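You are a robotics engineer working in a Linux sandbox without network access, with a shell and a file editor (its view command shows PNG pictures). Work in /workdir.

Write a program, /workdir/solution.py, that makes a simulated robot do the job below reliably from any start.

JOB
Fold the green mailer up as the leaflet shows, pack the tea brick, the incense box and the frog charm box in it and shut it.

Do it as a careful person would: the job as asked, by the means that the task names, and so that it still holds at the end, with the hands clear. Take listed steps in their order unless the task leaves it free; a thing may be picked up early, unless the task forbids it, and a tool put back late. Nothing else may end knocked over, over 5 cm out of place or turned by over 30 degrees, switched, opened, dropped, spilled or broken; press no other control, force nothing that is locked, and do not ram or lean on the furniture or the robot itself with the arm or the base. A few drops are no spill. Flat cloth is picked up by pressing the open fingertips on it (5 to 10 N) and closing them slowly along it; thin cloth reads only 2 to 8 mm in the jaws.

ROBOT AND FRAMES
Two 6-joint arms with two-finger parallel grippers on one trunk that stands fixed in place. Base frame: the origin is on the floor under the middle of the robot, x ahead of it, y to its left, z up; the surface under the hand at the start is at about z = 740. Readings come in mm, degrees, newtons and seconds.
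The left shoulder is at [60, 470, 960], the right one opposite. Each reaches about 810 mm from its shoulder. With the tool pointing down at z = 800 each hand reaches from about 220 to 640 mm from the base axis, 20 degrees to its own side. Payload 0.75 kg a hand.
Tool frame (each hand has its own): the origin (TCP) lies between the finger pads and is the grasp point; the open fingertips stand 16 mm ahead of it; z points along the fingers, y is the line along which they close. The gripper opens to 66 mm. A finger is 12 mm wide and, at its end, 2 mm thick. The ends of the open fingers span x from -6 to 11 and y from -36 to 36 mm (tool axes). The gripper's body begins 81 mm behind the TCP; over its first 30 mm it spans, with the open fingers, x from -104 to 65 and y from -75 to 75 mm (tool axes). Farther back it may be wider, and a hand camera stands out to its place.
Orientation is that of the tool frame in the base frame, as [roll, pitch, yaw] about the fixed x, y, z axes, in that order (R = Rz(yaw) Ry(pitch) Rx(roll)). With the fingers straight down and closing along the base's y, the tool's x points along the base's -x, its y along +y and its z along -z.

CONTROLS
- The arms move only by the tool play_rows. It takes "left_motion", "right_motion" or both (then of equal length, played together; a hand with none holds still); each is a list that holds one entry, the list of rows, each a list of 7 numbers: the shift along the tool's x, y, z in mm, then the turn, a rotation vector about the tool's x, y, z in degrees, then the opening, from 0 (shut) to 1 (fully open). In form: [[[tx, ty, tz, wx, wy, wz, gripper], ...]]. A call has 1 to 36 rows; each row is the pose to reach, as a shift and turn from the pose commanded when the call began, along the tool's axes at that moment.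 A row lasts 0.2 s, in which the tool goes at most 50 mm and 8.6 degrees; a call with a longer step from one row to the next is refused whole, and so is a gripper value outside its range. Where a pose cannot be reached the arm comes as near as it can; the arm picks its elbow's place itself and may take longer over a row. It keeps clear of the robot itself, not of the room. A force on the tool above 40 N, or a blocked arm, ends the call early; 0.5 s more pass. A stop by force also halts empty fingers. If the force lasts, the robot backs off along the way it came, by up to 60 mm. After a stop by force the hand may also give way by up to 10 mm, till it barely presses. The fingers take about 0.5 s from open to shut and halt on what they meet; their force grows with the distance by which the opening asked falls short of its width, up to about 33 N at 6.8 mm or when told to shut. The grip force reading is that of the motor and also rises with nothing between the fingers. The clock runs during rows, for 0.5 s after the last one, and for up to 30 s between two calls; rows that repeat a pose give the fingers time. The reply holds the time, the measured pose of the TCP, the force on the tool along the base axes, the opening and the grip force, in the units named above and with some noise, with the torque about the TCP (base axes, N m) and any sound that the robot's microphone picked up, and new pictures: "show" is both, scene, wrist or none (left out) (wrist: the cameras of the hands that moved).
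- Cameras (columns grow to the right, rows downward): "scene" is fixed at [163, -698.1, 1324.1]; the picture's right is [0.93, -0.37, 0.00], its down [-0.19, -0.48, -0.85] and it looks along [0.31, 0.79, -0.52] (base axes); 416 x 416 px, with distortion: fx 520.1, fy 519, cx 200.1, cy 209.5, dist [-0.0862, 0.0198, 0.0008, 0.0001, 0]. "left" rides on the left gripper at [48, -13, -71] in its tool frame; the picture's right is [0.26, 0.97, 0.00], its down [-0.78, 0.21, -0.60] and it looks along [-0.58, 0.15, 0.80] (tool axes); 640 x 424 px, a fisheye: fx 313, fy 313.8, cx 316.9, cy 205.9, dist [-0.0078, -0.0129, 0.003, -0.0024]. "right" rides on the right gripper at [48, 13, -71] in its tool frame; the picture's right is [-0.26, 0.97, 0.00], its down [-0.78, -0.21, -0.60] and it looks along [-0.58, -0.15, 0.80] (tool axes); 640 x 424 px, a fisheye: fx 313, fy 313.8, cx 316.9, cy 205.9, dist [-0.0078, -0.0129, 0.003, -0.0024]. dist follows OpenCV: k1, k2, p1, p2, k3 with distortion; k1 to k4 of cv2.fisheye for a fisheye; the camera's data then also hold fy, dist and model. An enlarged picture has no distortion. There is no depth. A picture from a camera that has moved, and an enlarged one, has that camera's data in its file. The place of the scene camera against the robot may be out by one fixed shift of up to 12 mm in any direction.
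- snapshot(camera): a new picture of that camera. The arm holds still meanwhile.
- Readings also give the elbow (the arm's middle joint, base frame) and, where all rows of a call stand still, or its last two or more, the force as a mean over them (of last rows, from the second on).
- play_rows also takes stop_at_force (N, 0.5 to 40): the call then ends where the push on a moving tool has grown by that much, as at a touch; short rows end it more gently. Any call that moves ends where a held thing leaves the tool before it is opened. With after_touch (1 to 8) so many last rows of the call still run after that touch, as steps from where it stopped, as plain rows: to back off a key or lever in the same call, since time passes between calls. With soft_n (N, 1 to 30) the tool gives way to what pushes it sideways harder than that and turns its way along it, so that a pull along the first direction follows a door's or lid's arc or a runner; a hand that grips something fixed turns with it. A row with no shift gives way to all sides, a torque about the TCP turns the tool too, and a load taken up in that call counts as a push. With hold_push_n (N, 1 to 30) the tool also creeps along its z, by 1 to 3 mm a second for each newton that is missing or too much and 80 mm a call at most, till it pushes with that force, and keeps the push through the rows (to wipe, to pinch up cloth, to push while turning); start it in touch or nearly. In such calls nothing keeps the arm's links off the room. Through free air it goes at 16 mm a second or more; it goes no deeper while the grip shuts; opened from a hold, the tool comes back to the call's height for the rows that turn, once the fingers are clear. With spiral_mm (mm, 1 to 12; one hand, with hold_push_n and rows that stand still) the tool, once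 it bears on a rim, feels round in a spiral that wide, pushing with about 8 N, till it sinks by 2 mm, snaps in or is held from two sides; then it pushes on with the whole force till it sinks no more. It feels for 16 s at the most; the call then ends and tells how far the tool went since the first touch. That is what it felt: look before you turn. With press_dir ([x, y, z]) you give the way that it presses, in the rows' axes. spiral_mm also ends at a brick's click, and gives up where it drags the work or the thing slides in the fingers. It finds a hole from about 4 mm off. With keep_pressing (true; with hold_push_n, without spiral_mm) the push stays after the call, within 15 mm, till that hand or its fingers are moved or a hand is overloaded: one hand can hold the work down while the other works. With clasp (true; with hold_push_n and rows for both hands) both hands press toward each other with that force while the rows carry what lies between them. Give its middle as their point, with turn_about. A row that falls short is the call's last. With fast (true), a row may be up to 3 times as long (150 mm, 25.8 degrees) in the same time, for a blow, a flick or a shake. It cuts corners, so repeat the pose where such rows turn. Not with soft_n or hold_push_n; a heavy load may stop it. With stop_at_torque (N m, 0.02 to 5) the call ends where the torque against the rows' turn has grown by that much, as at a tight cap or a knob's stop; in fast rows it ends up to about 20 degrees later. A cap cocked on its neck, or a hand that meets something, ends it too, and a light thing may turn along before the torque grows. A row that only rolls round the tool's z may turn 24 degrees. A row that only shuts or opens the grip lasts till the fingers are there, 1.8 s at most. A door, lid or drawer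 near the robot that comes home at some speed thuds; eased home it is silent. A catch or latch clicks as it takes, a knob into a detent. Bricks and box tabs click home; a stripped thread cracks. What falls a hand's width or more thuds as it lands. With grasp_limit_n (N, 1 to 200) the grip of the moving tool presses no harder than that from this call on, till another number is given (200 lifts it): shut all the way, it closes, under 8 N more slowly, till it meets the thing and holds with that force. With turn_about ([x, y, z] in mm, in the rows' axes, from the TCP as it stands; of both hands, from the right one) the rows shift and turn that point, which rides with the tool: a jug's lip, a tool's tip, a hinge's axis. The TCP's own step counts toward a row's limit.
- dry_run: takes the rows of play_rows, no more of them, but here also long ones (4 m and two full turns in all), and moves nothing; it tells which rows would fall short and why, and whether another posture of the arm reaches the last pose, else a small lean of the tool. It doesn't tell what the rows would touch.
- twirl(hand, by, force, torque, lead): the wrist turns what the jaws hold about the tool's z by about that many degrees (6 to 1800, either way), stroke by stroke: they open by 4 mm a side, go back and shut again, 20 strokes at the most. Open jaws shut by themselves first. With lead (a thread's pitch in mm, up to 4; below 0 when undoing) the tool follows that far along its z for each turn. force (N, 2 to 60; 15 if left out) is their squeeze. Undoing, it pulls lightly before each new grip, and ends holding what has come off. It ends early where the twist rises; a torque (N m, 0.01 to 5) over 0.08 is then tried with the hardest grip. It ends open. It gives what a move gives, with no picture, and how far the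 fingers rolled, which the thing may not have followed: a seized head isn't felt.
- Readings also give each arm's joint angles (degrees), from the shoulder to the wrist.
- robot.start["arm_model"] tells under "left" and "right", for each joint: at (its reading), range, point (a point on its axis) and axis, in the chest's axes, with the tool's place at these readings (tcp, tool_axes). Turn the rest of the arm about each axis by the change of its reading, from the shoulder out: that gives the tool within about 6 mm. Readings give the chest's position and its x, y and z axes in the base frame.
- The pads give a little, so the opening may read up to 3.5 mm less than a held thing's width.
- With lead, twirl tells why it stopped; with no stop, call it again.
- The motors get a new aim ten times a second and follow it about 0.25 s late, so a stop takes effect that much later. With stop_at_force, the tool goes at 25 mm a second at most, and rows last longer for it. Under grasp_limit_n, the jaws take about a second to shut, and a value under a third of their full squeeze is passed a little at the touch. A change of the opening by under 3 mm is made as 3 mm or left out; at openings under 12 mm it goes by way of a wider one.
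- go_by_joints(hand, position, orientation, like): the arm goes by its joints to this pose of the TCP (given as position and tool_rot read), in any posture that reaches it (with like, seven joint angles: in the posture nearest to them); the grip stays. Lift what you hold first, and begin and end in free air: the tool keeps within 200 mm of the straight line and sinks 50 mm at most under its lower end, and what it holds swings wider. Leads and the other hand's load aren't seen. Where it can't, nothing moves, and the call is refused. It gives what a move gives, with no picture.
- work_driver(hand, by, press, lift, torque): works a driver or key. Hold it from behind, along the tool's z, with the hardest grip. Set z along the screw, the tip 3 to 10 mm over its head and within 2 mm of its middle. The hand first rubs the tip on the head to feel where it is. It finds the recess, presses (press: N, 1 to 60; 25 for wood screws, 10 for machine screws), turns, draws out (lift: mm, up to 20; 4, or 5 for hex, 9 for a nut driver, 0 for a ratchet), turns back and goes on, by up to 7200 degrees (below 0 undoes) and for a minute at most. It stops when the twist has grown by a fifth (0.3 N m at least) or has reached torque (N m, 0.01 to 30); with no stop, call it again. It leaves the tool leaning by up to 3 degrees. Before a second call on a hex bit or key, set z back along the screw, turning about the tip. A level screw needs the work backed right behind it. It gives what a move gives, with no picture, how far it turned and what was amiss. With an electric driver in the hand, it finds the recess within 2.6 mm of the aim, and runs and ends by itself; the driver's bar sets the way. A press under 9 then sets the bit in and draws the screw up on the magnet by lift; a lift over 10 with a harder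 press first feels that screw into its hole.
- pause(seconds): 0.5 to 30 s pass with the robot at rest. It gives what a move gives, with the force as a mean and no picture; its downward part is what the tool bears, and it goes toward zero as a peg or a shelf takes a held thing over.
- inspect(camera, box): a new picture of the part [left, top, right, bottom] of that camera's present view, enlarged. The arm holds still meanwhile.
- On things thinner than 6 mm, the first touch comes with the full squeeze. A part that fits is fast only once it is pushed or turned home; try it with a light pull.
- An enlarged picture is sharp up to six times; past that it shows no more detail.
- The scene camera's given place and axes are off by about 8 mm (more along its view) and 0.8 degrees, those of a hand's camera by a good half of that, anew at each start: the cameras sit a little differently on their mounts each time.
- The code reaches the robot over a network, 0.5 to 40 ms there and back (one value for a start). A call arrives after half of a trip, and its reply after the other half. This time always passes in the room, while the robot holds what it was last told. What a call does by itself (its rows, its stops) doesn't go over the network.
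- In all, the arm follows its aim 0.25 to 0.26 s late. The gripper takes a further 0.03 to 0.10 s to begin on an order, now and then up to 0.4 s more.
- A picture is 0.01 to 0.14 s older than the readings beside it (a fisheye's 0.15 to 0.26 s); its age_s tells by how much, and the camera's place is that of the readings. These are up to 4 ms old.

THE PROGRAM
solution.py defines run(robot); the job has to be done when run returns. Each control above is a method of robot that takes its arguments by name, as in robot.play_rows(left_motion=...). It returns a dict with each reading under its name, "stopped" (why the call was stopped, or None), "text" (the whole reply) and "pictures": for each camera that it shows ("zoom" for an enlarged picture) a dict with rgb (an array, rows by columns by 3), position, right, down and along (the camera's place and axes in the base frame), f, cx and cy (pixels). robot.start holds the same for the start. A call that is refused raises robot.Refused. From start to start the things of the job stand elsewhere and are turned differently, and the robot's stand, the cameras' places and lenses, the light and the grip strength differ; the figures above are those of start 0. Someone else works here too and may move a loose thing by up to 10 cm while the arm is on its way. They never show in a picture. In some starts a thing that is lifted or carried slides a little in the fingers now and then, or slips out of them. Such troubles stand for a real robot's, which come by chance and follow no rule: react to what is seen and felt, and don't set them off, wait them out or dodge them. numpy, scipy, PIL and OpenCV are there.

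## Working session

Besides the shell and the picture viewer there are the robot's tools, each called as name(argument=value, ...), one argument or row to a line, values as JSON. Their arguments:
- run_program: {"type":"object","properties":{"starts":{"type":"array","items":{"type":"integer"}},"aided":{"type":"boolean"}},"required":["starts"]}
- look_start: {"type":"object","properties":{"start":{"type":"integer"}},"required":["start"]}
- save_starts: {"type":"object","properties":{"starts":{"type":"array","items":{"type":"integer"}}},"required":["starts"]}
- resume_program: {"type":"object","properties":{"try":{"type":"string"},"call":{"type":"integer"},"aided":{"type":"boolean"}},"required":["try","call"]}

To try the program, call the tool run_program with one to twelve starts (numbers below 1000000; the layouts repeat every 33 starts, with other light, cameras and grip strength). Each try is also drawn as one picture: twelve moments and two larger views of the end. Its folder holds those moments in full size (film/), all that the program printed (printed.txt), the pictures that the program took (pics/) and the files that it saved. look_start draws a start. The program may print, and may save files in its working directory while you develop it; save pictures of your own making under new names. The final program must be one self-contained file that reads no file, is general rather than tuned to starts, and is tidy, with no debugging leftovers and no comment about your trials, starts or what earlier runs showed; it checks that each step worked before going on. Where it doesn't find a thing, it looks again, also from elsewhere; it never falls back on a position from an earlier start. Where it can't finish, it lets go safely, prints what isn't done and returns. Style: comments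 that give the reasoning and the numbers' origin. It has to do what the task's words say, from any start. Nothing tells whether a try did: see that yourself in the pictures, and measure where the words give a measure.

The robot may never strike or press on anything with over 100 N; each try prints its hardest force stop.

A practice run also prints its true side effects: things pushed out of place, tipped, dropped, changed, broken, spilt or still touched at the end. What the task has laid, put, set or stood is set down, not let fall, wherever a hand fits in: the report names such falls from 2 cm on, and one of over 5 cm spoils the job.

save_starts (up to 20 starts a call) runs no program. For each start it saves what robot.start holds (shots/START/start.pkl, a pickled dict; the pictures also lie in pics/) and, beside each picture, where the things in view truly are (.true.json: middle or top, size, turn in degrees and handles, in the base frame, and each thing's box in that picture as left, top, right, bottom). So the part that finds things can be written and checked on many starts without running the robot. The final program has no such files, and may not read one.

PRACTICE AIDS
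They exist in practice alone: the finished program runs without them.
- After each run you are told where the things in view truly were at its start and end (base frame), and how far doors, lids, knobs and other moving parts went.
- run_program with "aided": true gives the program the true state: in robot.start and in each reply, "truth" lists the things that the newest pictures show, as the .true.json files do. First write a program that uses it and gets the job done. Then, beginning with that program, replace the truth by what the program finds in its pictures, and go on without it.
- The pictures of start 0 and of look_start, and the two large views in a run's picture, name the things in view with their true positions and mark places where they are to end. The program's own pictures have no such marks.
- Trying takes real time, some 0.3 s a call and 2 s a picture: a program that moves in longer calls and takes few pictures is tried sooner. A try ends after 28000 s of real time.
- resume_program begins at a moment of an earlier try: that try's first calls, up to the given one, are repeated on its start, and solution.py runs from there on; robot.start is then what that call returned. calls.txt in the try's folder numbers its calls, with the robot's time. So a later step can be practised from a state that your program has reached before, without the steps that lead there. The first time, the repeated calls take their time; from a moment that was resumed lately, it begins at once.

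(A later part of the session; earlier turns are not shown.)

```bash
cd /workdir/src; cat > /workdir/dev/ed.py <<'E'
# ed.py : rep(file, old, new) with a check that old occurs once
def rep(f,old,new):
    p='/workdir/src/'+f; s=open(p).read(); assert s.count(old)==1,(f,s.count(old),old[:60]); open(p,'w').write(s.replace(old,new))
def cut(f,start,end,new):
    p='/workdir/src/'+f; s=open(p).read(); assert s.count(start)==1,(f,s.count(start),start[:60]); a=s.index(start); b=s.index(end,a) if end else len(s); open(p,'w').write(s[:a]+new+s[b:])
E
python3 - <<'E'
exec(open('/workdir/dev/ed.py').read())
rep('c_card.py',"FAR_RIM = [(10, -85, 70), (-10, -85, 70), (-25, -85, 70)]\n",
"""# A fingertip that presses on a rolled side wall can wedge in the creases of its rim. Leant over by 62 degrees, a
# finger lies on the rim with its flank instead, its tip 4 mm short of the lid.
FAR_RIM, RIM_LEAN = [(-5, -83, 70)], 62
""")
rep('e_move.py',"""        options = []
        for yaw, lean, way in itertools.product(range(0, 360, 30), (0, 12, 24, 34, 42), range(0, 360, 30)):
            axes = upright(yaw, lean * cos(way), lean * sin(way))
""","""        options, stances = [], itertools.product(range(0, 360, 30), (0, 12, 24, 34, 42), range(0, 360, 30))
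        if points is FAR_RIM:
            stances = [(look + way, RIM_LEAN, way - 90) for look in (0, 180) for way in (0, -15, 15, -30, 30)]
        for yaw, lean, way in stances:
            axes = upright(yaw, lean * cos(way), lean * sin(way))
""")
rep('g_fold.py',"""            down = [pose.moved(-height * pose.axes[:, 2]) for height in (50, 12, 0)]
""","""            down = [pose.moved(height * (UP if points is FAR_RIM else -pose.axes[:, 2])) for height in (50, 12, 0)]
            down[0] = down[0].moved(-30 * pose.axes[:, 2] * (points is FAR_RIM))
""")
rep('g_fold.py',"""            if flat:
                places = [(along, 115, CARD) for along in (0, 40, 85, 170)]
            elif arm.sign in self.locked:
                places = [(0, 85, 70)]
""","""            stances = list(itertools.product(range(0, 360, 30), (0, 12, 24), (0, -12)))
            if flat:
                places = [(along, 115, CARD) for along in (0, 40, 85, 170)]
            elif arm.sign in self.locked:
                places, stances = np.multiply(FAR_RIM, (1, -1, 1)), list(itertools.product((0, 180), [RIM_LEAN], (0, -12)))
""")
rep('g_fold.py',"""            for (along, out, height), look, lean, ahead in itertools.product(places, range(0, 360, 30), (0, 12, 24), (0, -12)):""",
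"""            for (along, out, height), (look, lean, ahead) in itertools.product(places, stances):""")
rep('g_fold.py',"""path = [stroke[0].moved(-60 * stroke[0].axes[:, 2]), *stroke]""","""path = [stroke[0].moved(10 * UP - 50 * stroke[0].axes[:, 2]), *stroke]""")
rep('g_fold.py',"""self.go_both(*([s[0].moved(-9 * s[0].axes[:, 2])] for s in strokes), speed=10)""","""self.go_both(*([s[0].moved(9 * UP)] for s in strokes), speed=10)""")
rep('h_shut.py',"FAR_RIM[1:]","FAR_RIM")
rep('h_shut.py',"""        self.expect({wing: set_after(top)})
        self.let_go(self.other)
""","""        self.expect({wing: set_after(top)})
        if self.side < 0:
            self.let_go(self.other)
""")
rep('h_shut.py',"""        self.expect({'lid': 90, 'tuck': 90})
        self.hands_off()""","""        self.expect({'lid': 90, 'tuck': 90})
        self.let_go(self.other)
        self.hands_off()""")
cut('i_pack.py',"    def put_in(self",None,'''    def put_in(self, item, y, height):
        """Sets the item down in the mailer, its long side along x, 8 mm clear of the back wall and of the tuck flap."""
        self.hands_off()
        self.face(1)
        side = np.sign(item.at[1])
        beside = vec(-15, 270 * side, 0)
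        if self.carries(item, beside, [0], [self.LEAN])[0] < 16:
            self.report('aside', 'regrip', item.name)
            self.move(item, beside, 0)  # to be gripped anew, the way that the mailer takes it
        arm = self.pick(item, beside, [0], [self.LEAN])
        self.locate()
        self.go(arm, *(self.holding(vec(*at), 0) for at in ((-15, 170 * side, 40), (-15, 150 * side, 84), (-6, y, 84))), slips=False)
        self.peek_arm(arm, 'over')
        place = self.holding(vec(4, y, CARD + height), 0)
        self.go(arm, place.moved(22 * UP - X), speed=10, slips=False)
        self.go(arm, place, speed=4)
        self.peek_arm(arm, 'down')
        self.release(arm, 5)
        if not self.look_inside(item, CARD + height):
            self.find_items()
        self.peek_arm(arm, 'left')
''')
cut('j_plan.py',"    def pack(self):","    def close_lid",'''    def pack(self):
        """The two long boxes go side by side on the floor, a fingertip apart, and the small one on the tea brick. That
        leaves 30 mm at each end for the lid's wings, which come down aslant."""
        self.locate()
        self.keep_in_place(2.2)
        self.find_items()
        tea, side = self.items[0], np.sign(self.items[0].at[1])
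        for item, y, height in zip(self.items, (23, -28, 16), (0, 0, tea.size[2])):
            self.achieve(f'packing the {item.name}', (lambda _: self.put_in(item, y * side, height), lambda: self.is_inside(item)),
                         look=lambda: None)
            self.packed.append(item)
        self.things.clear()

''')
rep('j_plan.py',"""        for side in (1, -1):
            self.face(side)
            self.achieve('folding the wings', (lambda n: self.fold_wing(171 + n), self.bent_by(86, ('wing', 1))))
        self.mark('wings')
        self.face(1)
""","""        for side in (-1, 1):
            self.face(side)
            self.achieve('folding the wings', (lambda n: self.fold_wing(171 + n), self.bent_by(86, ('wing', 1))))
        self.mark('wings')
""")
E
cat > t4.py <<'E'
def trial(b):
    if not b.T and 'STATE' not in globals():
        m=b.mailer
        b.mailer=Mailer(m.x,m.y,m.yaw,{'front':90,'back':90,'lid':0,'tuck':15,**{(w,s):90 for w in('front ear','back ear','side','top','inner') for s in(1,-1)}}); b.locked={1,-1}; b.station=SQUARE_PLACE
        b.creases=['front','back','lid','tuck',('wing',1),('wing',-1)]
        for i,p in zip(b.items,((400,270),(330,-290),(480,-280))): i.at=vec(*p,TABLE); i.yaw=0; b.things[i.name]=i.cloud()
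        if os.environ.get('NOKEEP'): b.station=None
    for step in(b.pack,b.close_lid):
        step(); b.mark(step.__name__)
E
M=396,0,0 V=1 OMP_NUM_THREADS=1 python3 dry.py t4.py | cut -c1-200
```

```text
      ease/deck/hand/table/leaf/low y left [ 51 156  50 202 207   0] right [ 67 163  50 201 207   0]
# packing the tea brick 1 0 [0] t 14.8
     carry tea brick left 23.4
      ease/deck/hand/table/leaf/low y left [  24   51   50   81  153 -326]
# packing the tea brick 1 1 [1] t 80.9
# packing the incense box 1 0 [0] t 80.9
     carry incense box right 24.8
      ease/deck/hand/table/leaf/low y right [  27   59   50   81  139 -341] left [ 42  51  50 201 202   0]
# packing the incense box 1 1 [1] t 150.9
# packing the frog charm box 1 0 [0] t 150.9
     carry frog charm box right 26.8
      ease/deck/hand/table/leaf/low y right [  27   64   50   81   83 -335] left [ 42  51  50 201 202   0]
# packing the frog charm box 1 1 [1] t 219.2
# folding the tuck flap 1 0 [0] t 219.2
     choose (0, 0, 30) 29.2
     choose (-90, 0, -46) 6.0
      ease/deck/hand/table/leaf/low y right [  31   91   50   37  175 -198] left [ 19  64  50  48 137   0]
# folding the tuck flap 1 1 [1] t 263.6
# folding the wings -1 0 [0] t 263.6
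     choose (90, 0, 70) 25.4
     pin [ -5. -83.  70.] [ 0.   0.9 -0.5] 8.8
     press [ 0.  0. 16.]
      ease/deck/hand/table/leaf/low y left [  48  156   50   42  110 -198] right [ 35 176  50  45  40   0]
# folding the wings -1 1 [1] t 301.5
# folding the wings 1 0 [0] t 301.5
     choose (90, 0, 70) 25.4
     pin [ -5. -83.  70.] [-0.   0.9 -0.5] 9.6
     press [ 0.  0. 16.]
      ease/deck/hand/table/leaf/low y right [  49   94   50   42  157 -198] left [ 35 176  50  45  40   0]
# folding the wings 1 1 [1] t 335.4
# shutting the lid 1 0 [0] t 335.4
     choose (-90, 0, 20, -10) 23.9
      ease/deck/hand/table/leaf/low y left [ 24  82  50 117 172   0] right [  49   94   50   42  157 -198]
# shutting the lid 1 1 [1] t 385.1
layout 22 ok cpu 4 sim 385 calls 107
```

```bash
cd /workdir/src; python3 - <<'E'
exec(open('/workdir/dev/ed.py').read())
rep('h_shut.py',"without=['lid', wing], force=16)","without=['lid', wing], force=22)")
rep('h_shut.py',"['lid', 'tuck', 'front'])","['lid', 'tuck', 'front'], 22)")
rep('dry.py',"        if 'M' in os.environ: s.mailer=Mailer(*eval(os.environ['M']))\n","        if M: s.mailer=Mailer(*M)\n        s.low={}\n")
rep('dry.py',"""        if s.acc: s.say(""","""        for h,v in s.acc.items(): s.low[s.what]=min(s.low.get(s.what,99),round(v[0]))
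        s.what=what[:3]+what.split()[-1][:4] if what else ''
        if s.acc: s.say(""")
cut('dry.py',"for L in eval(",None,'''Ms=eval('['+os.environ.get('M','None')+']'); Ms=Ms if Ms[0] is None or hasattr(Ms[0],'__len__') else [Ms]
for L,M in itertools.product(eval(os.environ.get('L','22')+','),Ms):
    t=time.time(); b=Dry(L); b.what=''
    try: trial(b); r='ok'
    except Trouble as e: b.report_trouble(e); r='FAIL'
    print('layout',L,M or '',r,'cpu %.0f'%(time.time()-t),'sim %.0f'%b.t,'calls',b.n,*([f'{k}={v}' for k,v in b.low.items() if v<20] if M else []),flush=True)
''')
E
export OMP_NUM_THREADS=1; (NOKEEP=1 M='*itertools.product((380,412),(-12,12),(-6,6))' V=0 python3 dry.py t4.py | cut -c1-160 > /workdir/tmp/a.txt &  sleep 1; NOKEEP=1 M='*itertools.product((396,404),(-6,6),(-3,3))' V=0 python3 dry.py t4.py | cut -c1-160 > /workdir/tmp/b.txt; wait); cat /workdir/tmp/a.txt /workdir/tmp/b.txt | uniq | head -70
```

```text
layout 22 (380, -12, -6) ok cpu 4 sim 372 calls 104
layout 22 (380, -12, 6) ok cpu 4 sim 391 calls 107 folflap=16
layout 22 (380, 12, -6) ok cpu 4 sim 375 calls 104
layout 22 (380, 12, 6) ok cpu 4 sim 386 calls 107 folflap=15
layout 22 (412, -12, -6) ok cpu 3 sim 375 calls 104 shulid=16
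layout 22 (412, -12, 6) ok cpu 4 sim 380 calls 107 folflap=15
layout 22 (412, 12, -6) ok cpu 4 sim 370 calls 104 shulid=16
layout 22 (412, 12, 6) ok cpu 4 sim 385 calls 107 folflap=17
layout 22 (396, -6, -3) ok cpu 4 sim 374 calls 105
layout 22 (396, -6, 3) ok cpu 4 sim 390 calls 107 folflap=17
layout 22 (396, 6, -3) ok cpu 4 sim 368 calls 104
layout 22 (396, 6, 3) ok cpu 4 sim 390 calls 107 folflap=16
layout 22 (404, -6, -3) ok cpu 3 sim 373 calls 104 shulid=16
layout 22 (404, -6, 3) ok cpu 4 sim 383 calls 107 folflap=17
layout 22 (404, 6, -3) ok cpu 4 sim 368 calls 104
layout 22 (404, 6, 3) ok cpu 4 sim 386 calls 107 folflap=15
```

```bash
cd /workdir; grep 'choose' runs/104_start46/trace.txt | tail -3; cd src; python3 - <<'E'
exec(open('/workdir/dev/ed.py').read())
rep('dry.py',"""        for h,v in s.acc.items(): s.low[s.what]=min(s.low.get(s.what,99),round(v[0]))
""","")
rep('dry.py',"""    def picture(s,a): pass""","""    def rehearse(s,a,p):
        r=super().rehearse(a,p)
        if sys._getframe(1).f_code.co_name=='approach': s.low[s.what]=min(s.low.get(s.what,99),round(r[0]))
        return r
    def picture(s,a): pass""")
rep('dry.py',"if v<20]","if v<24]")
E
export OMP_NUM_THREADS=1; (NOKEEP=1 M='*itertools.product((380,412),(-12,12),(-6,6))' V=0 python3 dry.py t4.py | cut -c1-160 > /workdir/tmp/a.txt &  sleep 1; NOKEEP=1 M='*itertools.product((396,408),(-6,6),(-4,4))' V=0 python3 dry.py t4.py | cut -c1-160 > /workdir/tmp/b.txt; wait); cat /workdir/tmp/a.txt /workdir/tmp/b.txt | uniq | head -70
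```

```text
598      choose (90, 0, 70) 25.4
614      choose (90, 0, 70) 25.0
633      choose (-90, 0, 30, -30) -85.4
layout 22 (380, -12, -6) ok cpu 4 sim 372 calls 104 shulid=22
layout 22 (380, -12, 6) ok cpu 4 sim 391 calls 107
layout 22 (380, 12, -6) ok cpu 4 sim 375 calls 104
layout 22 (380, 12, 6) ok cpu 4 sim 386 calls 107
layout 22 (412, -12, -6) ok cpu 4 sim 375 calls 104 folwing=22 shulid=16
layout 22 (412, -12, 6) ok cpu 4 sim 380 calls 107 shulid=20
layout 22 (412, 12, -6) ok cpu 4 sim 370 calls 104 shulid=16
layout 22 (412, 12, 6) ok cpu 4 sim 385 calls 107 folwing=22
layout 22 (396, -6, -4) ok cpu 4 sim 373 calls 105 shulid=19
layout 22 (396, -6, 4) ok cpu 4 sim 392 calls 107
layout 22 (396, 6, -4) ok cpu 4 sim 373 calls 105
layout 22 (396, 6, 4) ok cpu 4 sim 391 calls 107
layout 22 (408, -6, -4) ok cpu 4 sim 378 calls 105 shulid=16
layout 22 (408, -6, 4) ok cpu 5 sim 382 calls 106 shulid=20
layout 22 (408, 6, -4) ok cpu 4 sim 373 calls 105 shulid=19
layout 22 (408, 6, 4) ok cpu 4 sim 387 calls 107
```

```bash
cd /workdir/src; python3 - <<'E'
exec(open('/workdir/dev/ed.py').read())
rep('h_shut.py',"""        if self.side < 0:
            self.let_go(self.other)
""","")
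rep('j_plan.py',"""        for side in (-1, 1):
            self.face(side)
            self.achieve('folding the wings'""","""        last = 1 if self.mailer.yaw > 0 else -1  # the hand that the mailer is turned to suit goes on to shut it
        for side in (-last, last):
            self.face(side)
            self.achieve('folding the wings'""")
E
cat > /workdir/tmp/t5.py <<'E'
exec(open('/workdir/src/t4.py').read().replace('b.pack,b.close_lid','b.close_lid,'))
_r=Job.ranked
def ranked(s,arm,strokes,without=PANELS,avoid=np.zeros((0,3))):
    if s.what.startswith('shu'):
        for st,parts in strokes.items():
            e,rows=s.rehearse(arm,sum(parts,[]))
            if rows:
                k=np.argmin([arm.ease(r[0]) for r in rows]); print(st,round(e),k,len(rows),rows[k][0], round(s.clearance(arm,sum(parts,[]),s.standing(without))))
    return _r(s,arm,strokes,without,avoid)
Job.ranked=ranked
E
M=410,-5,1 NOKEEP=1 V=0 OMP_NUM_THREADS=1 python3 dry.py /workdir/tmp/t5.py; python3 -c "
import pickle;s=pickle.load(open('/workdir/shots/14/start.pkl','rb'));print(s['arm_model']['left']['range'])"
```

```text
(90, 0, 20, -10) 18 0 52 [ 44.5  48.3  29.1  13.9  88.1 136.8] 18
(90, 0, 30, -30) 16 39 52 [ 58.7  35.4  91.  -13.4  15.8 154.5] -84
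(90, 0, 30, -10) 13 39 52 [ 57.4  32.8  95.9 -12.3  13.3 152.6] -87
(-90, 0, 20, -10) 10 0 52 [ 45.   52.4  20.8  13.8  92.1 -41.7] -90
(-90, 0, 30, -30) 17 39 52 [ 59.2  35.7  89.6 -13.7  17.  -24.9] 17
(-90, 0, 30, -10) 14 39 52 [ 57.9  33.1  94.6 -12.8  14.4 -26.5] -86
layout 22 [410, -5, 1] ok cpu 3 sim 170 calls 53 shulid=18
[[-175.0, 175.0], [-104.0, 70.0], [0.0, 0.0], [2.0, 178.0], [-175.0, 175.0], [-105.0, 126.0], [-175.0, 175.0]]
```

```bash
cd /workdir/src; python3 - <<'E'
exec(open('/workdir/dev/ed.py').read())
rep('h_shut.py',"return [poses[0].moved(-50 * poses[0].axes[:, 2]), *poses], press","return [poses[0].moved(-30 * poses[0].axes[:, 2]), *poses], press")
rep('h_shut.py',"for aside in (10, 20, 30) for y in (-30, -10)}","for aside in (15, 20, 25, 30) for y in (-25, -10)}")
E
export OMP_NUM_THREADS=1; (NOKEEP=1 M='*itertools.product((380,414),(-12,12),(-6,-.1,6))' V=0 python3 dry.py t4.py | cut -c1-160 > /workdir/tmp/a.txt &  sleep 1;  M='(430,0,0),(360,0,0),(400,30,12),(400,-30,-12),(410,0,-20),(440,-40,10)' V=0 python3 dry.py t4.py | cut -c1-160 > /workdir/tmp/b.txt; wait); cat /workdir/tmp/a.txt /workdir/tmp/b.txt | uniq | head -70
```

```text
layout 22 (380, -12, -6) ok cpu 5 sim 372 calls 103
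layout 22 (380, -12, -0.1) ok cpu 5 sim 390 calls 106
layout 22 (380, -12, 6) ok cpu 5 sim 390 calls 106
layout 22 (380, 12, -6) ok cpu 5 sim 376 calls 103
layout 22 (380, 12, -0.1) ok cpu 5 sim 387 calls 106
layout 22 (380, 12, 6) ok cpu 5 sim 385 calls 106
layout 22 (414, -12, -6) ok cpu 5 sim 379 calls 103 folwing=21
layout 22 (414, -12, -0.1) ok cpu 5 sim 383 calls 106
layout 22 (414, -12, 6) ok cpu 5 sim 379 calls 106 folwing=23
layout 22 (414, 12, -6) ok cpu 4 sim 372 calls 103 folwing=23
layout 22 (414, 12, -0.1) ok cpu 4 sim 375 calls 104 shulid=22
layout 22 (414, 12, 6) ok cpu 5 sim 384 calls 106 folwing=21
layout 22 (430, 0, 0) ok cpu 5 sim 409 calls 114
layout 22 (360, 0, 0) ok cpu 5 sim 409 calls 114
layout 22 (400, 30, 12) ok cpu 5 sim 409 calls 114
layout 22 (400, -30, -12) ok cpu 5 sim 409 calls 114
layout 22 (410, 0, -20) ok cpu 5 sim 418 calls 116
layout 22 (440, -40, 10) ok cpu 5 sim 409 calls 114
```

```bash
cd /workdir/src; cat > /workdir/tmp/t6.py <<'E'
def trial(b):
    m=b.mailer
    for lid in (0,80):
        b.mailer=Mailer(m.x,m.y,m.yaw,{'front':90,'back':90,'lid':lid,'tuck':57,**{(w,s):90 for w in('front ear','back ear','side','top','inner','wing') for s in(1,-1)}}); b.locked={1,-1}; b.station=SQUARE_PLACE
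        b.slide(*SQUARE_PLACE)
E
cat > /workdir/tmp/t7.py <<'E'
def trial(b):
    m=b.mailer
    b.mailer=Mailer(m.x,m.y,m.yaw,{'front':25,'back':80,'tuck':15})
    b.achieve('raising the front wall', (lambda _: b.raise_front(), b.bent_by(74, 'front')))
    b.fold_ears(); b.make_sides()
E
export OMP_NUM_THREADS=1; (M='*itertools.product((380,414),(-12,12),(-6,6))' V=0 python3 dry.py /workdir/tmp/t7.py | cut -c1-160 > /workdir/tmp/a.txt &  sleep 1;  M='(430,0,0),(360,0,0),(400,30,12),(400,-30,-12),(410,0,-20),(440,-40,10),(480,60,30),(330,-70,-30)' V=0 python3 dry.py /workdir/tmp/t6.py | cut -c1-160 > /workdir/tmp/b.txt; wait); cat /workdir/tmp/a.txt /workdir/tmp/b.txt | uniq | head -70
```

```text
layout 22 (380, -12, -6) ok cpu 26 sim 787 calls 243 raiwall=21 folin=23 raiin=16
layout 22 (380, -12, 6) ok cpu 26 sim 783 calls 242 raiwall=17 folin=23 raiin=16
layout 22 (380, 12, -6) ok cpu 30 sim 799 calls 244 raiwall=22 folin=23 raiin=16
layout 22 (380, 12, 6) ok cpu 27 sim 789 calls 242 folin=21 staup=23 raiin=16
layout 22 (414, -12, -6) ok cpu 24 sim 794 calls 241 folin=23 raiin=19
TROUBLE Trouble('the right hand cannot make its stroke') ['<lambda>:1951', 'stand_back_wall:1447', 'push_over:1350', 'prepare:1231', 'pin:1204', 'sweep:1031']
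layout 22 (414, -12, 6) ok cpu 25 sim 774 calls 240 folin=23 raiin=19
layout 22 (414, 12, -6) ok cpu 23 sim 783 calls 240 folin=18 raiin=17
TROUBLE Trouble('the right hand cannot make its stroke') ['<lambda>:1951', 'stand_back_wall:1447', 'push_over:1350', 'prepare:1231', 'pin:1204', 'sweep:1031']
layout 22 (414, 12, 6) ok cpu 23 sim 771 calls 238 folin=21 raiin=19
layout 22 (430, 0, 0) ok cpu 0 sim 47 calls 16
layout 22 (360, 0, 0) ok cpu 0 sim 46 calls 16
layout 22 (400, 30, 12) ok cpu 0 sim 50 calls 16
layout 22 (400, -30, -12) ok cpu 0 sim 48 calls 16
layout 22 (410, 0, -20) ok cpu 0 sim 53 calls 17
layout 22 (440, -40, 10) ok cpu 0 sim 52 calls 16
TROUBLE Trouble('the blank lies out of reach') ['trial:2149', 'slide:1271']
layout 22 (480, 60, 30) FAIL cpu 0 sim 10 calls 3
TROUBLE Trouble('the blank lies out of reach') ['trial:2149', 'slide:1271']
layout 22 (330, -70, -30) FAIL cpu 0 sim 11 calls 3
```

```bash
cd /workdir/src; grep -h 'make_sides' ../runs/104_start{34,46}/marks.txt; ST="104_start34@make_sides 104_start46@make_sides" ./mk.sh t4.py; head -3 ../runs/104_start34/calls.txt
```

```text
make_sides 504
make_sides 501
1 0.8 s go_by_joints
2 1.5 s go_by_joints
3 6.2 s play_rows104_start34@make_sides 504
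104_start46@make_sides 501
```

resume_program(
  try="104_start34",
  call=504,
  aided=true,
)

```text
start 34: the program ran to its end; ended at 1962 s after 158 calls; force stops 0; side effects: none; picture: runs/105_start34/film.png
truly, at the start (base frame, mm): green mailer middle [355.0, 115.0, 741.0], turned -117.0 degrees; tea brick middle [559.0, 344.0, 748.0], turned 152.0 degrees; green mailer inside top [358.0, 113.0, 743.0], turned -117.0 degrees; incense box middle [499.0, -146.0, 748.0], turned -55.0 degrees; frog charm box middle [588.0, -175.0, 748.0], turned -116.0 degrees; green mailer right inner wall middle [267.0, -59.0, 741.0], turned to -0.0 degrees (shut 90.0, open 0.0); green mailer right wall top middle [284.0, -27.0, 741.0], turned to -0.0 degrees (shut 90.0, open 0.0); green mailer right back ear middle [380.0, -18.0, 741.0], turned to 0.0 degrees (shut 90.0, open 0.0); green mailer right outer wall middle [300.0, 6.0, 741.0], turned to -0.0 degrees (shut 90.0, open 0.0); green mailer front wall middle [280.0, 153.0, 741.0], turned to 0.0 degrees (shut 90.0, open 0.0); green mailer right lid wing middle [457.0, -50.0, 741.0], turned to 0.0 degrees (shut 90.0, open 0.0); green mailer left front ear middle [329.0, 248.0, 741.0], turned to -0.0 degrees (shut 90.0, open 0.0); green mailer left outer wall middle [410.0, 224.0, 741.0], turned to -0.0 degrees (shut 90.0, open 0.0); green mailer right front ear middle [233.0, 56.0, 741.0], turned to -0.0 degrees (shut 90.0, open 0.0); green mailer back wall middle [430.0, 77.0, 741.0], turned to -0.0 degrees (shut 90.0, open 0.0); green mailer left wall top middle [426.0, 257.0, 741.0], turned to -0.0 degrees (shut 90.0, open 0.0)
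truly, at the end (base frame, mm): green mailer lid middle [378.0, -179.0, 809.0], turned to 88.8 degrees (shut 90.0, open 0.0); green mailer right wall top middle [423.0, -260.0, 811.0], turned to 53.0 degrees (shut 90.0, open 0.0); green mailer right lid wing middle [406.0, -228.0, 795.0], turned to 145.3 degrees (shut 90.0, open 0.0); green mailer right inner wall middle [409.0, -234.0, 795.0], turned to 76.8 degrees (shut 90.0, open 0.0); green mailer front wall middle [333.0, -204.0, 775.0], turned to 89.2 degrees (shut 90.0, open 0.0); green mailer left wall top middle [336.0, -105.0, 808.0], turned to 91.9 degrees (shut 90.0, open 0.0); green mailer right outer wall middle [423.0, -259.0, 775.0], turned to 83.8 degrees (shut 90.0, open 0.0); green mailer back wall middle [421.0, -155.0, 775.0], turned to 91.1 degrees (shut 90.0, open 0.0); green mailer left lid wing middle [340.0, -111.0, 784.0], turned to 89.1 degrees (shut 90.0, open 0.0); green mailer left inner wall middle [338.0, -108.0, 776.0], turned to 87.5 degrees (shut 90.0, open 0.0); green mailer left outer wall middle [334.0, -102.0, 775.0], turned to 89.6 degrees (shut 90.0, open 0.0); small yellow cup middle [360.0, -400.0, 759.0], turned -90.0 degrees; small teal cup middle [450.0, -400.0, 759.0], turned -90.0 degrees; small white cup middle [540.0, -400.0, 759.0], turned -90.0 degrees; stepped side middle [475.0, -490.0, 811.0], turned -90.0 degrees; board rest middle [475.0, -525.0, 749.0], turned -90.0 degrees
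truly, parts that move: green mailer right inner wall turns from 90 (shut) to 0 (open) degrees: -0 at the start, -0 to 112.1 on the way, 76.8 at the end; green mailer right wall top turns from 90 (shut) to 0 (open) degrees: -0 at the start, -0.2 to 101.1 on the way, 53 at the end; green mailer right back ear turns from 90 (shut) to 0 (open) degrees: 0 at the start, -35.4 to 166.3 on the way, 89.2 at the end; green mailer right outer wall turns from 90 (shut) to 0 (open) degrees: -0 at the start, -0 to 90.4 on the way, 83.8 at the end; green mailer front wall turns from 90 (shut) to 0 (open) degrees: 0 at the start, 0 to 149.6 on the way, 89.2 at the end; green mailer right lid wing turns from 90 (shut) to 0 (open) degrees: 0 at the start, 0 to 172 on the way, 145.3 at the end; green mailer left front ear turns from 90 (shut) to 0 (open) degrees: -0 at the start, -29.8 to 171.7 on the way, 89.4 at the end; green mailer left outer wall turns from 90 (shut) to 0 (open) degrees: -0 at the start, -0.1 to 90.4 on the way, 89.6 at the end
END 662 1962.3
```

```bash
cd /workdir; grep -v 'choose\|item ' runs/105_start34/trace.txt | cut -c1-180 | grep -v sliding | head -90
```

```text
506 look 2 0 mis 0 d 0.1 -0.8 -0.2
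518 # packing the tea brick -1 stage 0 [0] m 408 7 4 
518      aside regrip tea brick
518      carry tea brick left 19.5
524    gripped at 175 324 6 miss -0.3 -0.1 0.7 F 1 -1 0 gap 45.5 | m 409.3 8.0 3.7 tea 172 327 9 -32/0 inc 76 -301 8 -3/0 fro -135 -265 8 87/0
525    carried at -18 270 30 miss 1.1 0.0 1.1 F 2 -0 0 gap 45.5 | m 409.3 8.0 3.7 tea -16 271 31 -1/1 inc 76 -301 8 -3/0 fro -135 -265 8 87/0
529      carry tea brick left 21.1
536    gripped at -13 271 6 miss 0.3 0.1 1.5 F 1 0 -0 gap 46.2 | m 409.3 8.0 3.7 tea -17 272 9 -1/0 inc 76 -301 8 -3/0 fro -135 -265 8 87/0
537    carried at -13 271 28 miss -1.6 0.6 -0.9 F -1 0 -2 gap 46.2 | m 409.3 8.0 3.7 tea -17 271 30 2/0 inc 76 -301 8 -3/0 fro -135 -265 8 87/0
538 look 1 0 mis 0 d 0.1 -1.1 -0.3
539    over at -3 24 88 miss -0.8 0.9 -1.4 F -1 2 -2 gap 46.2 | m 409.4 8.0 3.6 tea -6 23 91 3/0 inc 76 -301 8 -3/0 fro -135 -265 8 87/0
541    down at 9 23 9 miss 0.8 0.2 0.5 F 1 -0 -2 gap 45.9 | m 409.6 8.0 3.6 tea 5 23 12 2/0 inc 76 -301 8 -3/0 fro -135 -265 8 87/0
550    left at -35 203 236 miss 0.6 -0.2 2.1 F -1 -0 -0 gap 65.9 | m 409.7 8.0 3.7 tea 5 23 11 2/0 inc 75 -301 8 -3/0 fro -136 -265 8 87/0
550 # packing the tea brick 1 stage 1 [1] m 409 7 3 
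550 # packing the incense box 1 stage 0 [0] m 409 7 3 
550      carry incense box right 27.9
553      carry incense box right 27.9
559    gripped at 80 -302 4 miss 0.5 -0.1 -0.7 F 1 0 -0 gap 35.1 | m 409.7 8.1 3.6 tea 5 23 11 2/0 inc 76 -300 8 -3/0 fro -136 -265 8 87/0
560    carried at -11 -270 29 miss 0.4 0.2 0.5 F -1 -1 -1 gap 35.1 | m 409.7 8.1 3.6 tea 5 23 11 2/0 inc -16 -269 34 0/0 fro -136 -265 8 87/0
561 look 1 0 mis 0 d -0.2 -0.4 -0.1
562    over at -2 -28 89 miss 0.2 -0.1 -0.5 F -1 -5 -1 gap 35.1 | m 409.6 8.0 3.6 tea 5 23 11 2/0 inc -6 -27 91 0/1 fro -135 -265 8 87/0
564    down at 9 -28 9 miss 0.6 0.1 0.5 F 2 2 -1 gap 35.1 | m 409.6 8.0 3.6 tea 5 23 11 2/0 inc 4 -25 11 1/1 fro -135 -265 8 87/0
573    left at -67 -213 233 miss -0.3 -0.8 1.0 F -0 -0 -1 gap 65.9 | m 409.7 9.0 3.7 tea 5 24 11 2/0 inc 4 -26 11 1/0 fro -136 -266 8 87/0
573 # packing the incense box 1 stage 1 [1] m 409 7 4 
573 # packing the frog charm box 1 stage 0 [0] m 409 7 4 
573      carry frog charm box right 27.0
579    gripped at -136 -269 5 miss 0.1 0.1 0.4 F 0 -0 -0 gap 42.9 | m 409.7 9.0 3.7 tea 5 24 11 2/0 inc 4 -26 11 1/0 fro -136 -267 9 87/0
581    carried at -11 -270 30 miss -0.1 -0.1 0.7 F 0 0 -1 gap 42.9 | m 409.7 9.1 3.6 tea 5 24 11 2/0 inc 4 -26 11 1/0 fro -13 -269 32 0/0
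582 look 1 0 mis 0 d -0.1 -0.6 -0.1
583    over at -2 14 87 miss -0.4 -1.9 -2.2 F 2 4 0 gap 42.9 | m 409.7 9.0 3.7 tea 5 24 11 2/0 inc 4 -26 11 1/0 fro -5 16 90 1/0
585    down at 8 15 25 miss -0.4 -0.7 0.4 F -3 -6 -1 gap 42.9 | m 409.6 9.0 3.6 tea 6 24 11 2/0 inc 4 -26 11 1/0 fro 5 17 29 0/0
594    left at -67 -212 233 miss -0.8 0.4 1.1 F 1 1 0 gap 65.9 | m 409.7 9.0 3.7 tea 6 24 11 2/0 inc 4 -26 11 1/0 fro 5 17 28 0/0
594 # packing the frog charm box 1 stage 1 [1] m 409 8 4 
594 == mark pack t 1767.3
596 look 2 0 mis 0 d -0.1 -0.8 -0.3
596 # folding the tuck flap 1 stage 0 [0] m 409 8 4 
601    front held at -36 202 236 miss -0.3 -0.4 2.7 F 0 0 1 gap 65.9 | oF -2 -1 19 | m 409.4 8.1 1.6 0.0 
602 look 1 0 mis 0 d 0.5 -0.2 -0.0
606    pinched at 48 46 198 miss 0.4 0.2 -0.8 F 3 -3 -1 gap 1.9 | oF -2 -1 19 | m 409.3 8.3 1.8 0.0 
607    rolled at 20 47 153 miss -1.1 1.2 0.1 F -4 6 2 gap 1.9 | oF -2 -2 20 | m 409.7 8.1 1.5 0.0 tuck=110
619 look 2 0 mis 0 d -0.6 -1.3 -0.4 tuck=57
619 # folding the tuck flap 1 stage 1 [1] m 408 5 2 tuck=58
619 == mark tuck t 1835.9
619 # folding the wings -1 stage 0 [0] m 408 5 2 
619      pin [ -5. -83.  70.] [ 0.   0.9 -0.5] 8.8
623      press [ 2.  3. 19.]
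624 look 1 0 mis 0 d 0.2 -1.3 -0.6
627    wing at 47 44 118 miss -0.7 2.5 -2.7 F -4 2 -1 gap 7.0 | oF 0 0 21 | m 408.9 6.9 1.2 0.0 W-=172
630 look 1 0 mis 0 d 0.8 -0.8 -0.4 W-=92
630 # folding the wings -1 stage 1 [1] m 409 6 1 back=90 lid=-1 W-=93
630 # folding the wings 1 stage 0 [0] m 409 6 1 
633      pin [ -5. -83.  70.] [-0.   0.9 -0.5] 9.6
639      press [ 3.  2. 24.]
640 look 1 0 mis 0 d 0.6 -0.3 -0.1
643    wing at 48 44 117 miss -0.7 2.1 -3.3 F 0 0 -1 gap 8.9 | oF 1 0 24 | m 408.9 7.1 0.8 0.0 W+=170
646 look 1 0 mis 0 d 0.7 -0.5 0.1 W+=90
646 # folding the wings 1 stage 1 [1] m 408 6 1 W+=91
646 == mark wings t 1912.4
646 # shutting the lid 1 stage 0 [0] m 408 6 1 
649    carried at -15 -25 104 miss -0.2 -0.1 -1.4 F 2 -1 -0 gap 38.1 | oF 0 -0 25 | m 408.3 7.1 1.1 0.0 lid=47 tuck=123
650    entered at -26 -24 82 miss 3.1 0.8 -1.3 F 3 -5 3 gap 35.1 | oF 1 -0 24 | m 408.3 7.1 1.1 0.0 lid=70 tuck=119
651    down at -48 -21 70 miss 2.2 4.2 -1.8 F -2 5 4 gap 63.6 | oF 0 -0 25 | m 408.3 7.1 1.1 0.0 lid=92 tuck=88
653    pressed at -49 -21 70 miss 1.8 4.4 -2.3 F -2 3 21 gap 65.1 | oF 1 1 24 | m 408.3 7.1 1.1 0.0 
662 LOOK 2 0 mis 0 d 1.9 -6.5 -0.0 lid=89 tuck=90 W+=43 WRONG W+=89-47 W-=145-50
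662 # shutting the lid 1 stage 1 [1] m 379 -186 30 lid=89 tuck=91 W+=89 T+=92 I+=88 W-=145 S-=84 T-=53 I-=77
662 == mark close_lid t 1962.3
```

```bash
cd /workdir; OMP_NUM_THREADS=1 python3 dev/hold.py 105_start34 634 662 -1 | cut -c1-190; echo; OMP_NUM_THREADS=1 python3 dev/hold.py 105_start34 620 636 1 | cut -c1-170
```

```text
634 play tip -6.2 -111.0 132.5 aim -5.5 -111.2 134.1 z 0.01 0.88 -0.47 y -0.00 -0.47 -0.88 gap 0.0 F 1 -0 -0 m 407.8 7.5 1.4 tilt 0 front=90 back=90 tuck=57 FE+=89 BE+=89 S+=90 T+=95 I+=84 F
635 play tip -6.1 -111.0 132.6 aim -5.5 -111.2 134.1 z 0.01 0.88 -0.47 y -0.00 -0.47 -0.88 gap 0.0 F 1 -0 1 m 407.8 7.5 1.4 tilt 0 
636 play tip -7.6 -85.5 80.2 aim -5.2 -84.7 82.0 z 0.01 0.88 -0.48 y -0.00 -0.48 -0.88 gap 0.0 F -4 -1 -0 m 407.8 7.5 1.4 tilt 0 
637 play tip -6.5 -84.2 70.6 aim -5.2 -84.7 70.0 z 0.01 0.88 -0.47 y -0.00 -0.47 -0.88 gap 0.0 F -3 -1 1 m 407.8 7.5 1.4 tilt 0 
638 play tip -6.4 -84.4 70.1 aim -6.5 -84.2 70.6 z 0.01 0.88 -0.47 y -0.00 -0.47 -0.88 gap 0.0 F 2 2 17 m 407.8 7.5 1.4 tilt 0 
639 play tip -6.2 -84.5 69.8 aim -6.5 -84.2 70.6 z 0.01 0.88 -0.47 y 0.00 -0.47 -0.88 gap 0.0 F 3 2 24 m 407.8 7.5 1.4 tilt 0 
641 play tip -6.2 -84.6 69.7 aim -6.5 -84.2 70.6 z 0.01 0.88 -0.47 y 0.00 -0.47 -0.88 gap 0.0 F 4 2 24 m 407.8 7.5 1.4 tilt 0 
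642 play tip -5.7 -84.3 69.8 aim -5.9 -83.6 70.6 z 0.01 0.88 -0.47 y 0.00 -0.47 -0.88 gap 0.0 F 1 -1 25 m 407.9 6.9 1.0 tilt 0 W+=162
643 play tip -5.9 -84.4 70.0 aim -5.9 -83.6 70.6 z 0.01 0.88 -0.47 y 0.00 -0.47 -0.88 gap 0.0 F 1 0 24 m 407.9 6.9 1.0 tilt 0 W+=170
644 play tip -6.0 -84.1 69.9 aim -5.9 -83.5 70.6 z 0.01 0.88 -0.47 y 0.00 -0.47 -0.88 gap 0.0 F 2 1 25 m 407.7 6.8 1.1 tilt 0 W+=91
645 play tip -6.0 -84.1 69.9 aim -5.9 -83.5 70.6 z 0.01 0.88 -0.47 y 0.00 -0.47 -0.88 gap 0.0 F 1 1 25 m 407.7 6.8 1.1 tilt 0 
647 play tip -5.9 -84.1 69.9 aim -5.8 -83.5 70.6 z 0.01 0.88 -0.47 y 0.00 -0.47 -0.88 gap 0.0 F 2 1 24 m 407.4 6.8 1.2 tilt 0 
648 play tip -6.0 -84.0 69.9 aim -5.8 -83.5 70.6 z 0.01 0.88 -0.47 y 0.00 -0.47 -0.88 gap 0.0 F 0 0 26 m 407.4 6.8 1.2 tilt 0 lid=47 tuck=123
649 play tip -6.0 -84.0 69.9 aim -5.8 -83.5 70.6 z 0.01 0.88 -0.47 y 0.00 -0.47 -0.88 gap 0.0 F 0 -0 25 m 407.4 6.8 1.2 tilt 0 
650 play tip -6.0 -84.1 69.9 aim -5.8 -83.5 70.6 z 0.01 0.88 -0.47 y 0.00 -0.47 -0.88 gap 0.0 F 1 -0 24 m 407.4 6.8 1.2 tilt 0 lid=70 tuck=119
651 play tip -6.0 -84.1 69.9 aim -5.8 -83.5 70.6 z 0.01 0.88 -0.47 y 0.00 -0.47 -0.88 gap 0.0 F 0 -0 25 m 407.4 6.8 1.2 tilt 0 lid=92 tuck=88
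652 play tip -6.0 -84.2 69.9 aim -5.8 -83.5 70.6 z 0.01 0.88 -0.47 y 0.00 -0.47 -0.88 gap 0.0 F 2 0 24 m 407.4 6.8 1.2 tilt 0 
653 play tip -5.8 -84.3 69.7 aim -5.8 -83.5 70.6 z 0.01 0.88 -0.47 y 0.00 -0.47 -0.88 gap 0.0 F 1 1 24 m 407.4 6.8 1.2 tilt 0 
654 play tip -6.1 -84.1 70.0 aim -5.8 -83.5 70.6 z 0.01 0.88 -0.47 y -0.00 -0.47 -0.88 gap 0.0 F 0 0 -2 m 407.4 6.8 1.2 tilt 0 
655 play tip -6.9 -80.0 81.0 aim 3.4 -87.8 94.1 z 0.00 0.88 -0.48 y -0.01 -0.48 -0.88 gap 0.0 F 3 13 -12 m 396.2 -33.4 3.0 tilt 4 T-=91 I-=89
656 play tip -5.9 -79.4 82.5 aim -1.2 -80.9 94.1 z -0.00 0.88 -0.48 y -0.01 -0.48 -0.88 gap 0.0 F 3 3 -5 m 402.9 -40.1 1.7 tilt 4 
657 play tip -6.3 -79.4 82.8 aim -2.0 -80.7 94.1 z 0.01 0.88 -0.48 y -0.01 -0.48 -0.88 gap 0.0 F 3 2 -5 m 402.9 -40.3 2.3 tilt 4 
658 play tip -6.0 -79.0 83.5 aim -2.3 -79.6 94.1 z 0.00 0.88 -0.48 y -0.01 -0.48 -0.88 gap 0.0 F 2 1 -4 m 403.8 -41.4 1.9 tilt 4 
659 play tip -6.4 -78.4 85.0 aim -2.8 -78.7 94.1 z 0.00 0.88 -0.48 y -0.01 -0.48 -0.88 gap 0.0 F 1 2 -4 m 404.6 -42.2 1.7 tilt 5 
660 play tip -32.5 -14.6 230.9 aim -32.3 -14.7 231.9 z 0.32 0.79 -0.52 y 0.80 0.07 0.60 gap 65.9 F -1 -0 -2 m 376.7 -179.6 29.5 tilt 0 lid=89 tuck=91 W+=89 T+=92 W-=145 S-=84 T-=53 I-=77

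620 play tip -5.5 108.9 134.1 aim -4.5 108.3 134.1 z -0.01 -0.88 -0.47 y 0.00 0.47 -0.88 gap 0.0 F -1 0 -0 m 408.8 6.6 2.1 tilt 0 front=90 back=90 tuck=58 FE+=89 BE+=89 S
621 play tip -5.9 83.5 81.1 aim -4.7 81.8 82.0 z -0.01 -0.88 -0.47 y 0.00 0.47 -0.88 gap 0.0 F -1 1 -0 m 408.8 6.6 2.1 tilt 0 
622 play tip -4.4 82.6 71.4 aim -4.7 81.8 70.0 z -0.00 -0.88 -0.47 y 0.00 0.47 -0.88 gap 0.0 F 0 -0 0 m 408.8 6.6 2.1 tilt 0 
623 play tip -4.4 82.7 70.5 aim -4.4 82.6 71.4 z -0.00 -0.88 -0.47 y -0.00 0.47 -0.88 gap 0.0 F 2 -3 19 m 408.8 6.6 2.1 tilt 0 
625 play tip -4.3 82.7 70.5 aim -4.4 82.6 71.4 z -0.00 -0.88 -0.47 y -0.00 0.47 -0.88 gap 0.0 F 1 -2 21 m 408.8 6.6 2.1 tilt 0 
626 play tip -4.6 82.8 70.4 aim -4.8 82.6 71.4 z 0.01 -0.88 -0.47 y -0.01 0.47 -0.88 gap 0.0 F 1 -1 21 m 408.0 6.6 1.3 tilt 0 W-=164
627 play tip -4.7 82.8 70.4 aim -4.8 82.6 71.4 z 0.01 -0.88 -0.47 y -0.01 0.47 -0.88 gap 0.0 F 0 -0 21 m 408.0 6.6 1.3 tilt 0 W-=172
628 play tip -4.6 82.7 70.5 aim -4.7 82.5 71.4 z 0.01 -0.88 -0.47 y -0.01 0.47 -0.88 gap 0.0 F 0 -1 20 m 407.7 6.6 1.2 tilt 0 W-=93
629 play tip -4.6 82.7 70.5 aim -4.7 82.5 71.4 z 0.01 -0.88 -0.47 y -0.01 0.47 -0.88 gap 0.0 F 1 -2 21 m 407.7 6.6 1.2 tilt 0 
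631 play tip -4.8 82.5 71.0 aim -4.7 82.5 71.4 z 0.01 -0.88 -0.47 y -0.01 0.47 -0.88 gap 0.0 F 0 -0 1 m 407.7 6.6 1.2 tilt 0 
632 play tip -4.5 125.1 93.8 aim -5.2 125.6 94.8 z 0.01 -0.88 -0.47 y -0.01 0.47 -0.88 gap 0.0 F 3 -2 -1 m 407.7 7.6 1.2 tilt 0 
633 play tip -42.3 201.5 233.6 aim -42.5 201.1 233.6 z -0.10 -0.85 -0.51 y -0.64 0.45 -0.62 gap 65.9 F 1 -0 -1 m 408.1 7.4 1.4 tilt 0 
634 play tip -42.2 201.3 233.9 aim -42.3 200.9 233.6 z -0.10 -0.85 -0.51 y -0.64 0.45 -0.62 gap 65.9 F 1 0 1 m 407.8 7.5 1.4 tilt 0 
635 play tip -42.3 201.3 233.9 aim -42.3 200.9 233.6 z -0.10 -0.85 -0.51 y -0.64 0.45 -0.62 gap 65.9 F 1 0 -0 m 407.8 7.5 1.4 tilt 0 
636 play tip -42.3 201.3 234.0 aim -42.3 200.9 233.6 z -0.10 -0.85 -0.51 y -0.64 0.45 -0.62 gap 65.9 F 1 0 -1 m 407.8 7.5 1.4 tilt 0 
```

```bash
cd /workdir; for f in runs/{08[0-9],09[0-9],10[0-4]}_*/trace.txt; do awk -v f=$f '/ pin \[.* 70\.\]/{p=$0} /  pressed at/{sub(/.*pin /,"",p); o=$0; sub(/.*oF/,"oF",o); print f, p, o}' $f; done | sed 's#runs/##; s#/trace.txt##' | cut -c1-130 | tail -32
```

```text
087_start10 [ 10. -85.  70.] [ 0.   0.7 -0.7] 10.0 oF 2 -0 23 | m 386.6 -6.7 -3.0 0.0 
087_start2 [ 10. -85.  70.] [ 0.   0.7 -0.7] 9.7 oF 1 -1 24 | m 404.6 -7.2 1.7 0.0 
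088_start12 [ 10. -85.  70.] [ 0.   0.7 -0.7] 10.1 oF 2 1 20 | m 402.6 -16.0 -3.4 0.0 
088_start31 [ 10. -85.  70.] [ 0.   0.7 -0.7] 9.8 oF 3 1 20 | m 400.3 5.1 -0.1 0.0 
088_start8 [ 10. -85.  70.] [-0.3  0.6 -0.7] 8.2 oF 2 1 21 | m 405.6 -1.2 -3.0 0.0 lid=92 tuck=88
103_start0 [ 10. -85.  70.] [-0.3  0.6 -0.7] 8.2 oF 0 -1 22 | m 415.2 -0.3 -11.1 0.0 
103_start14 [ 10. -85.  70.] [ 0.   0.7 -0.7] 10.2 oF 0 -3 20 | m 414.7 -1.7 -3.9 0.0 
103_start17 [ 10. -85.  70.] [ 0.   0.7 -0.7] 9.8 oF 1 -0 22 | m 398.3 8.2 -0.9 0.0 
103_start21 [ 10. -85.  70.] [ 0.   0.7 -0.7] 9.9 oF -0 -1 21 | m 410.4 1.1 2.3 0.0 
103_start27 [ 10. -85.  70.] [ 0.   0.7 -0.7] 9.9 oF -0 0 23 | m 397.8 -1.9 0.1 0.0 
103_start29 [ 10. -85.  70.] [ 0.   0.7 -0.7] 10.1 oF -0 -0 20 | m 400.7 5.7 -2.3 0.0 tuck=131
103_start4 [ 10. -85.  70.] [ 0.   0.6 -0.8] 8.7 oF -1 -1 23 | m 398.1 6.6 0.7 0.0 
103_start5 [ 10. -85.  70.] [ 0.   0.6 -0.8] 9.3 oF 2 3 21 | m 403.7 -1.8 -5.0 0.0 
104_start34 [ 10. -85.  70.] [ 0.   0.7 -0.7] 10.0 oF 1 -0 26 | m 408.2 6.0 3.1 0.0 
104_start40 [ 10. -85.  70.] [ 0.   0.7 -0.7] 10.3 oF 2 1 20 | m 413.5 -9.4 -0.5 0.0 
```

```bash
cd /workdir/src; head -2 ../runs/105_start34/calls.txt; tail -2 ../runs/105_start34/calls.txt; cat ../runs/105_start34/marks.txt; cat > t5.py <<'E'
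def close_look(b,target,tag):
    a=b.own
    pose=Pose(vec(*target)+vec(-75,22,55),upright(-20,-50,0),1)
    for look,lx,ly,off in((180,-50,0,(-60,0,45)),(90,-50,0,(-60,0,45)),(0,-40,0,(-60,0,45))):
        pose=Pose(vec(*target)+vec(*off),upright(look,lx,ly),1)
        if b.is_free(a,[pose],3): break
    if norm(b.aim(a).at-pose.at)>5: b.approach(a,[pose])
    b.zoom(a,vec(*target),45); b.peek_arm(b.other,tag); b.peek(tag)
def trial(b):
    b.face(1); o=b.other
    if not b.T:
        b.mailer=Mailer(*SQUARE_PLACE,{'front':90,'back':90,'lid':0,'tuck':57,**{(w,s):90 for w in('front ear','back ear','side','top','inner','wing') for s in(1,-1)}})
        b.pin(FAR_RIM,[Pose((0,200,200),upright(180))],force=22); b.zoom=lambda *a:None
    T=(-5,-85,70)
    close_look(b,T,'pressed')
    p=b.aim(o).moved(push=NONE); b.go(o,p)
    close_look(b,T,'slack')
    b.go(o,p.moved(10*UP),speed=3)
    close_look(b,T,'lifted')
E
V=1 OMP_NUM_THREADS=1 python3 dry.py t5.py | tail -3; ST="105_start34@wings" ./mk.sh t5.py
```

```text
1 0.8 s go_by_joints
2 1.5 s go_by_joints
661 1962.3 s snapshot
662 1962.3 s snapshot
pack 594
tuck 619
wings 646
close_lid 662
     pin [ -5. -83.  70.] [-0.   0.9 -0.5] 9.6
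     press [ 0.  0. 22.]
layout 22  ok cpu 0 sim 37 calls 10105_start34@wings 646
```

resume_program(
  try="105_start34",
  call=646,
  aided=true,
)

```text
start 34: the program ran to its end; ended at 1922 s after 12 calls; force stops 1, the hardest at 40 N; side effects: none; picture: runs/106_start34/film.png
truly, at the start (base frame, mm): green mailer middle [355.0, 115.0, 741.0], turned -117.0 degrees; tea brick middle [559.0, 344.0, 748.0], turned 152.0 degrees; green mailer inside top [358.0, 113.0, 743.0], turned -117.0 degrees; incense box middle [499.0, -146.0, 748.0], turned -55.0 degrees; frog charm box middle [588.0, -175.0, 748.0], turned -116.0 degrees; green mailer right inner wall middle [267.0, -59.0, 741.0], turned to -0.0 degrees (shut 90.0, open 0.0); green mailer right wall top middle [284.0, -27.0, 741.0], turned to -0.0 degrees (shut 90.0, open 0.0); green mailer right back ear middle [380.0, -18.0, 741.0], turned to 0.0 degrees (shut 90.0, open 0.0); green mailer right outer wall middle [300.0, 6.0, 741.0], turned to -0.0 degrees (shut 90.0, open 0.0); green mailer front wall middle [280.0, 153.0, 741.0], turned to 0.0 degrees (shut 90.0, open 0.0); green mailer right lid wing middle [457.0, -50.0, 741.0], turned to 0.0 degrees (shut 90.0, open 0.0); green mailer left front ear middle [329.0, 248.0, 741.0], turned to -0.0 degrees (shut 90.0, open 0.0); green mailer left outer wall middle [410.0, 224.0, 741.0], turned to -0.0 degrees (shut 90.0, open 0.0); green mailer right front ear middle [233.0, 56.0, 741.0], turned to -0.0 degrees (shut 90.0, open 0.0); green mailer back wall middle [430.0, 77.0, 741.0], turned to -0.0 degrees (shut 90.0, open 0.0); green mailer left wall top middle [426.0, 257.0, 741.0], turned to -0.0 degrees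 (shut 90.0, open 0.0)
truly, at the end (base frame, mm): green mailer middle [404.0, 21.0, 741.0], turned -7.0 degrees; tea brick middle [448.0, 321.0, 748.0], turned 65.0 degrees; incense box middle [456.0, 5.0, 751.0], turned 69.0 degrees; frog charm box middle [409.0, 1.0, 751.0], turned 65.0 degrees; green mailer left lid wing middle [308.0, 79.0, 857.0], turned to -1.1 degrees (shut 90.0, open 0.0); green mailer tuck flap middle [406.0, 36.0, 922.0], turned to 48.9 degrees (shut 90.0, open 0.0); green mailer lid middle [409.0, 66.0, 857.0], turned to 7.4 degrees (shut 90.0, open 0.0); green mailer right lid wing middle [510.0, 54.0, 856.0], turned to 1.0 degrees (shut 90.0, open 0.0); green mailer back wall middle [410.0, 72.0, 775.0], turned to 89.5 degrees (shut 90.0, open 0.0); green mailer left wall top middle [319.0, 32.0, 808.0], turned to 94.6 degrees (shut 90.0, open 0.0); green mailer front wall middle [398.0, -28.0, 775.0], turned to 90.6 degrees (shut 90.0, open 0.0); green mailer left inner wall middle [323.0, 31.0, 775.0], turned to 84.7 degrees (shut 90.0, open 0.0); green mailer left outer wall middle [316.0, 32.0, 775.0], turned to 89.6 degrees (shut 90.0, open 0.0); small yellow cup middle [360.0, -400.0, 759.0], turned -90.0 degrees; small teal cup middle [450.0, -400.0, 759.0], turned -90.0 degrees; green mailer right wall top middle [488.0, 11.0, 808.0], turned to 94.3 degrees (shut 90.0, open 0.0)
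truly, parts that move: green mailer right inner wall turns from 90 (shut) to 0 (open) degrees: -0 at the start, -0 to 85 on the way, 85 at the end; green mailer right wall top turns from 90 (shut) to 0 (open) degrees: -0 at the start, -0 to 94.7 on the way, 94.3 at the end; green mailer right back ear turns from 90 (shut) to 0 (open) degrees: 0 at the start, 0 to 0 on the way, 0 at the end; green mailer right outer wall turns from 90 (shut) to 0 (open) degrees: -0 at the start, -0 to 89.6 on the way, 89.6 at the end; green mailer front wall turns from 90 (shut) to 0 (open) degrees: 0 at the start, 0 to 91.1 on the way, 90.6 at the end; green mailer right lid wing turns from 90 (shut) to 0 (open) degrees: 0 at the start, 0 to 1.2 on the way, 1 at the end; green mailer left front ear turns from 90 (shut) to 0 (open) degrees: -0 at the start, -0 to -0 on the way, -0 at the end; green mailer left outer wall turns from 90 (shut) to 0 (open) degrees: -0 at the start, -0 to 89.6 on the way, 89.6 at the end
FAIL 650 Trouble('a move was cut short: stopped in row 28 (left hand): the force on the tool passed its limit at 40 N (the readings are from after the stop); the commanded pose is now the measured one')
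```

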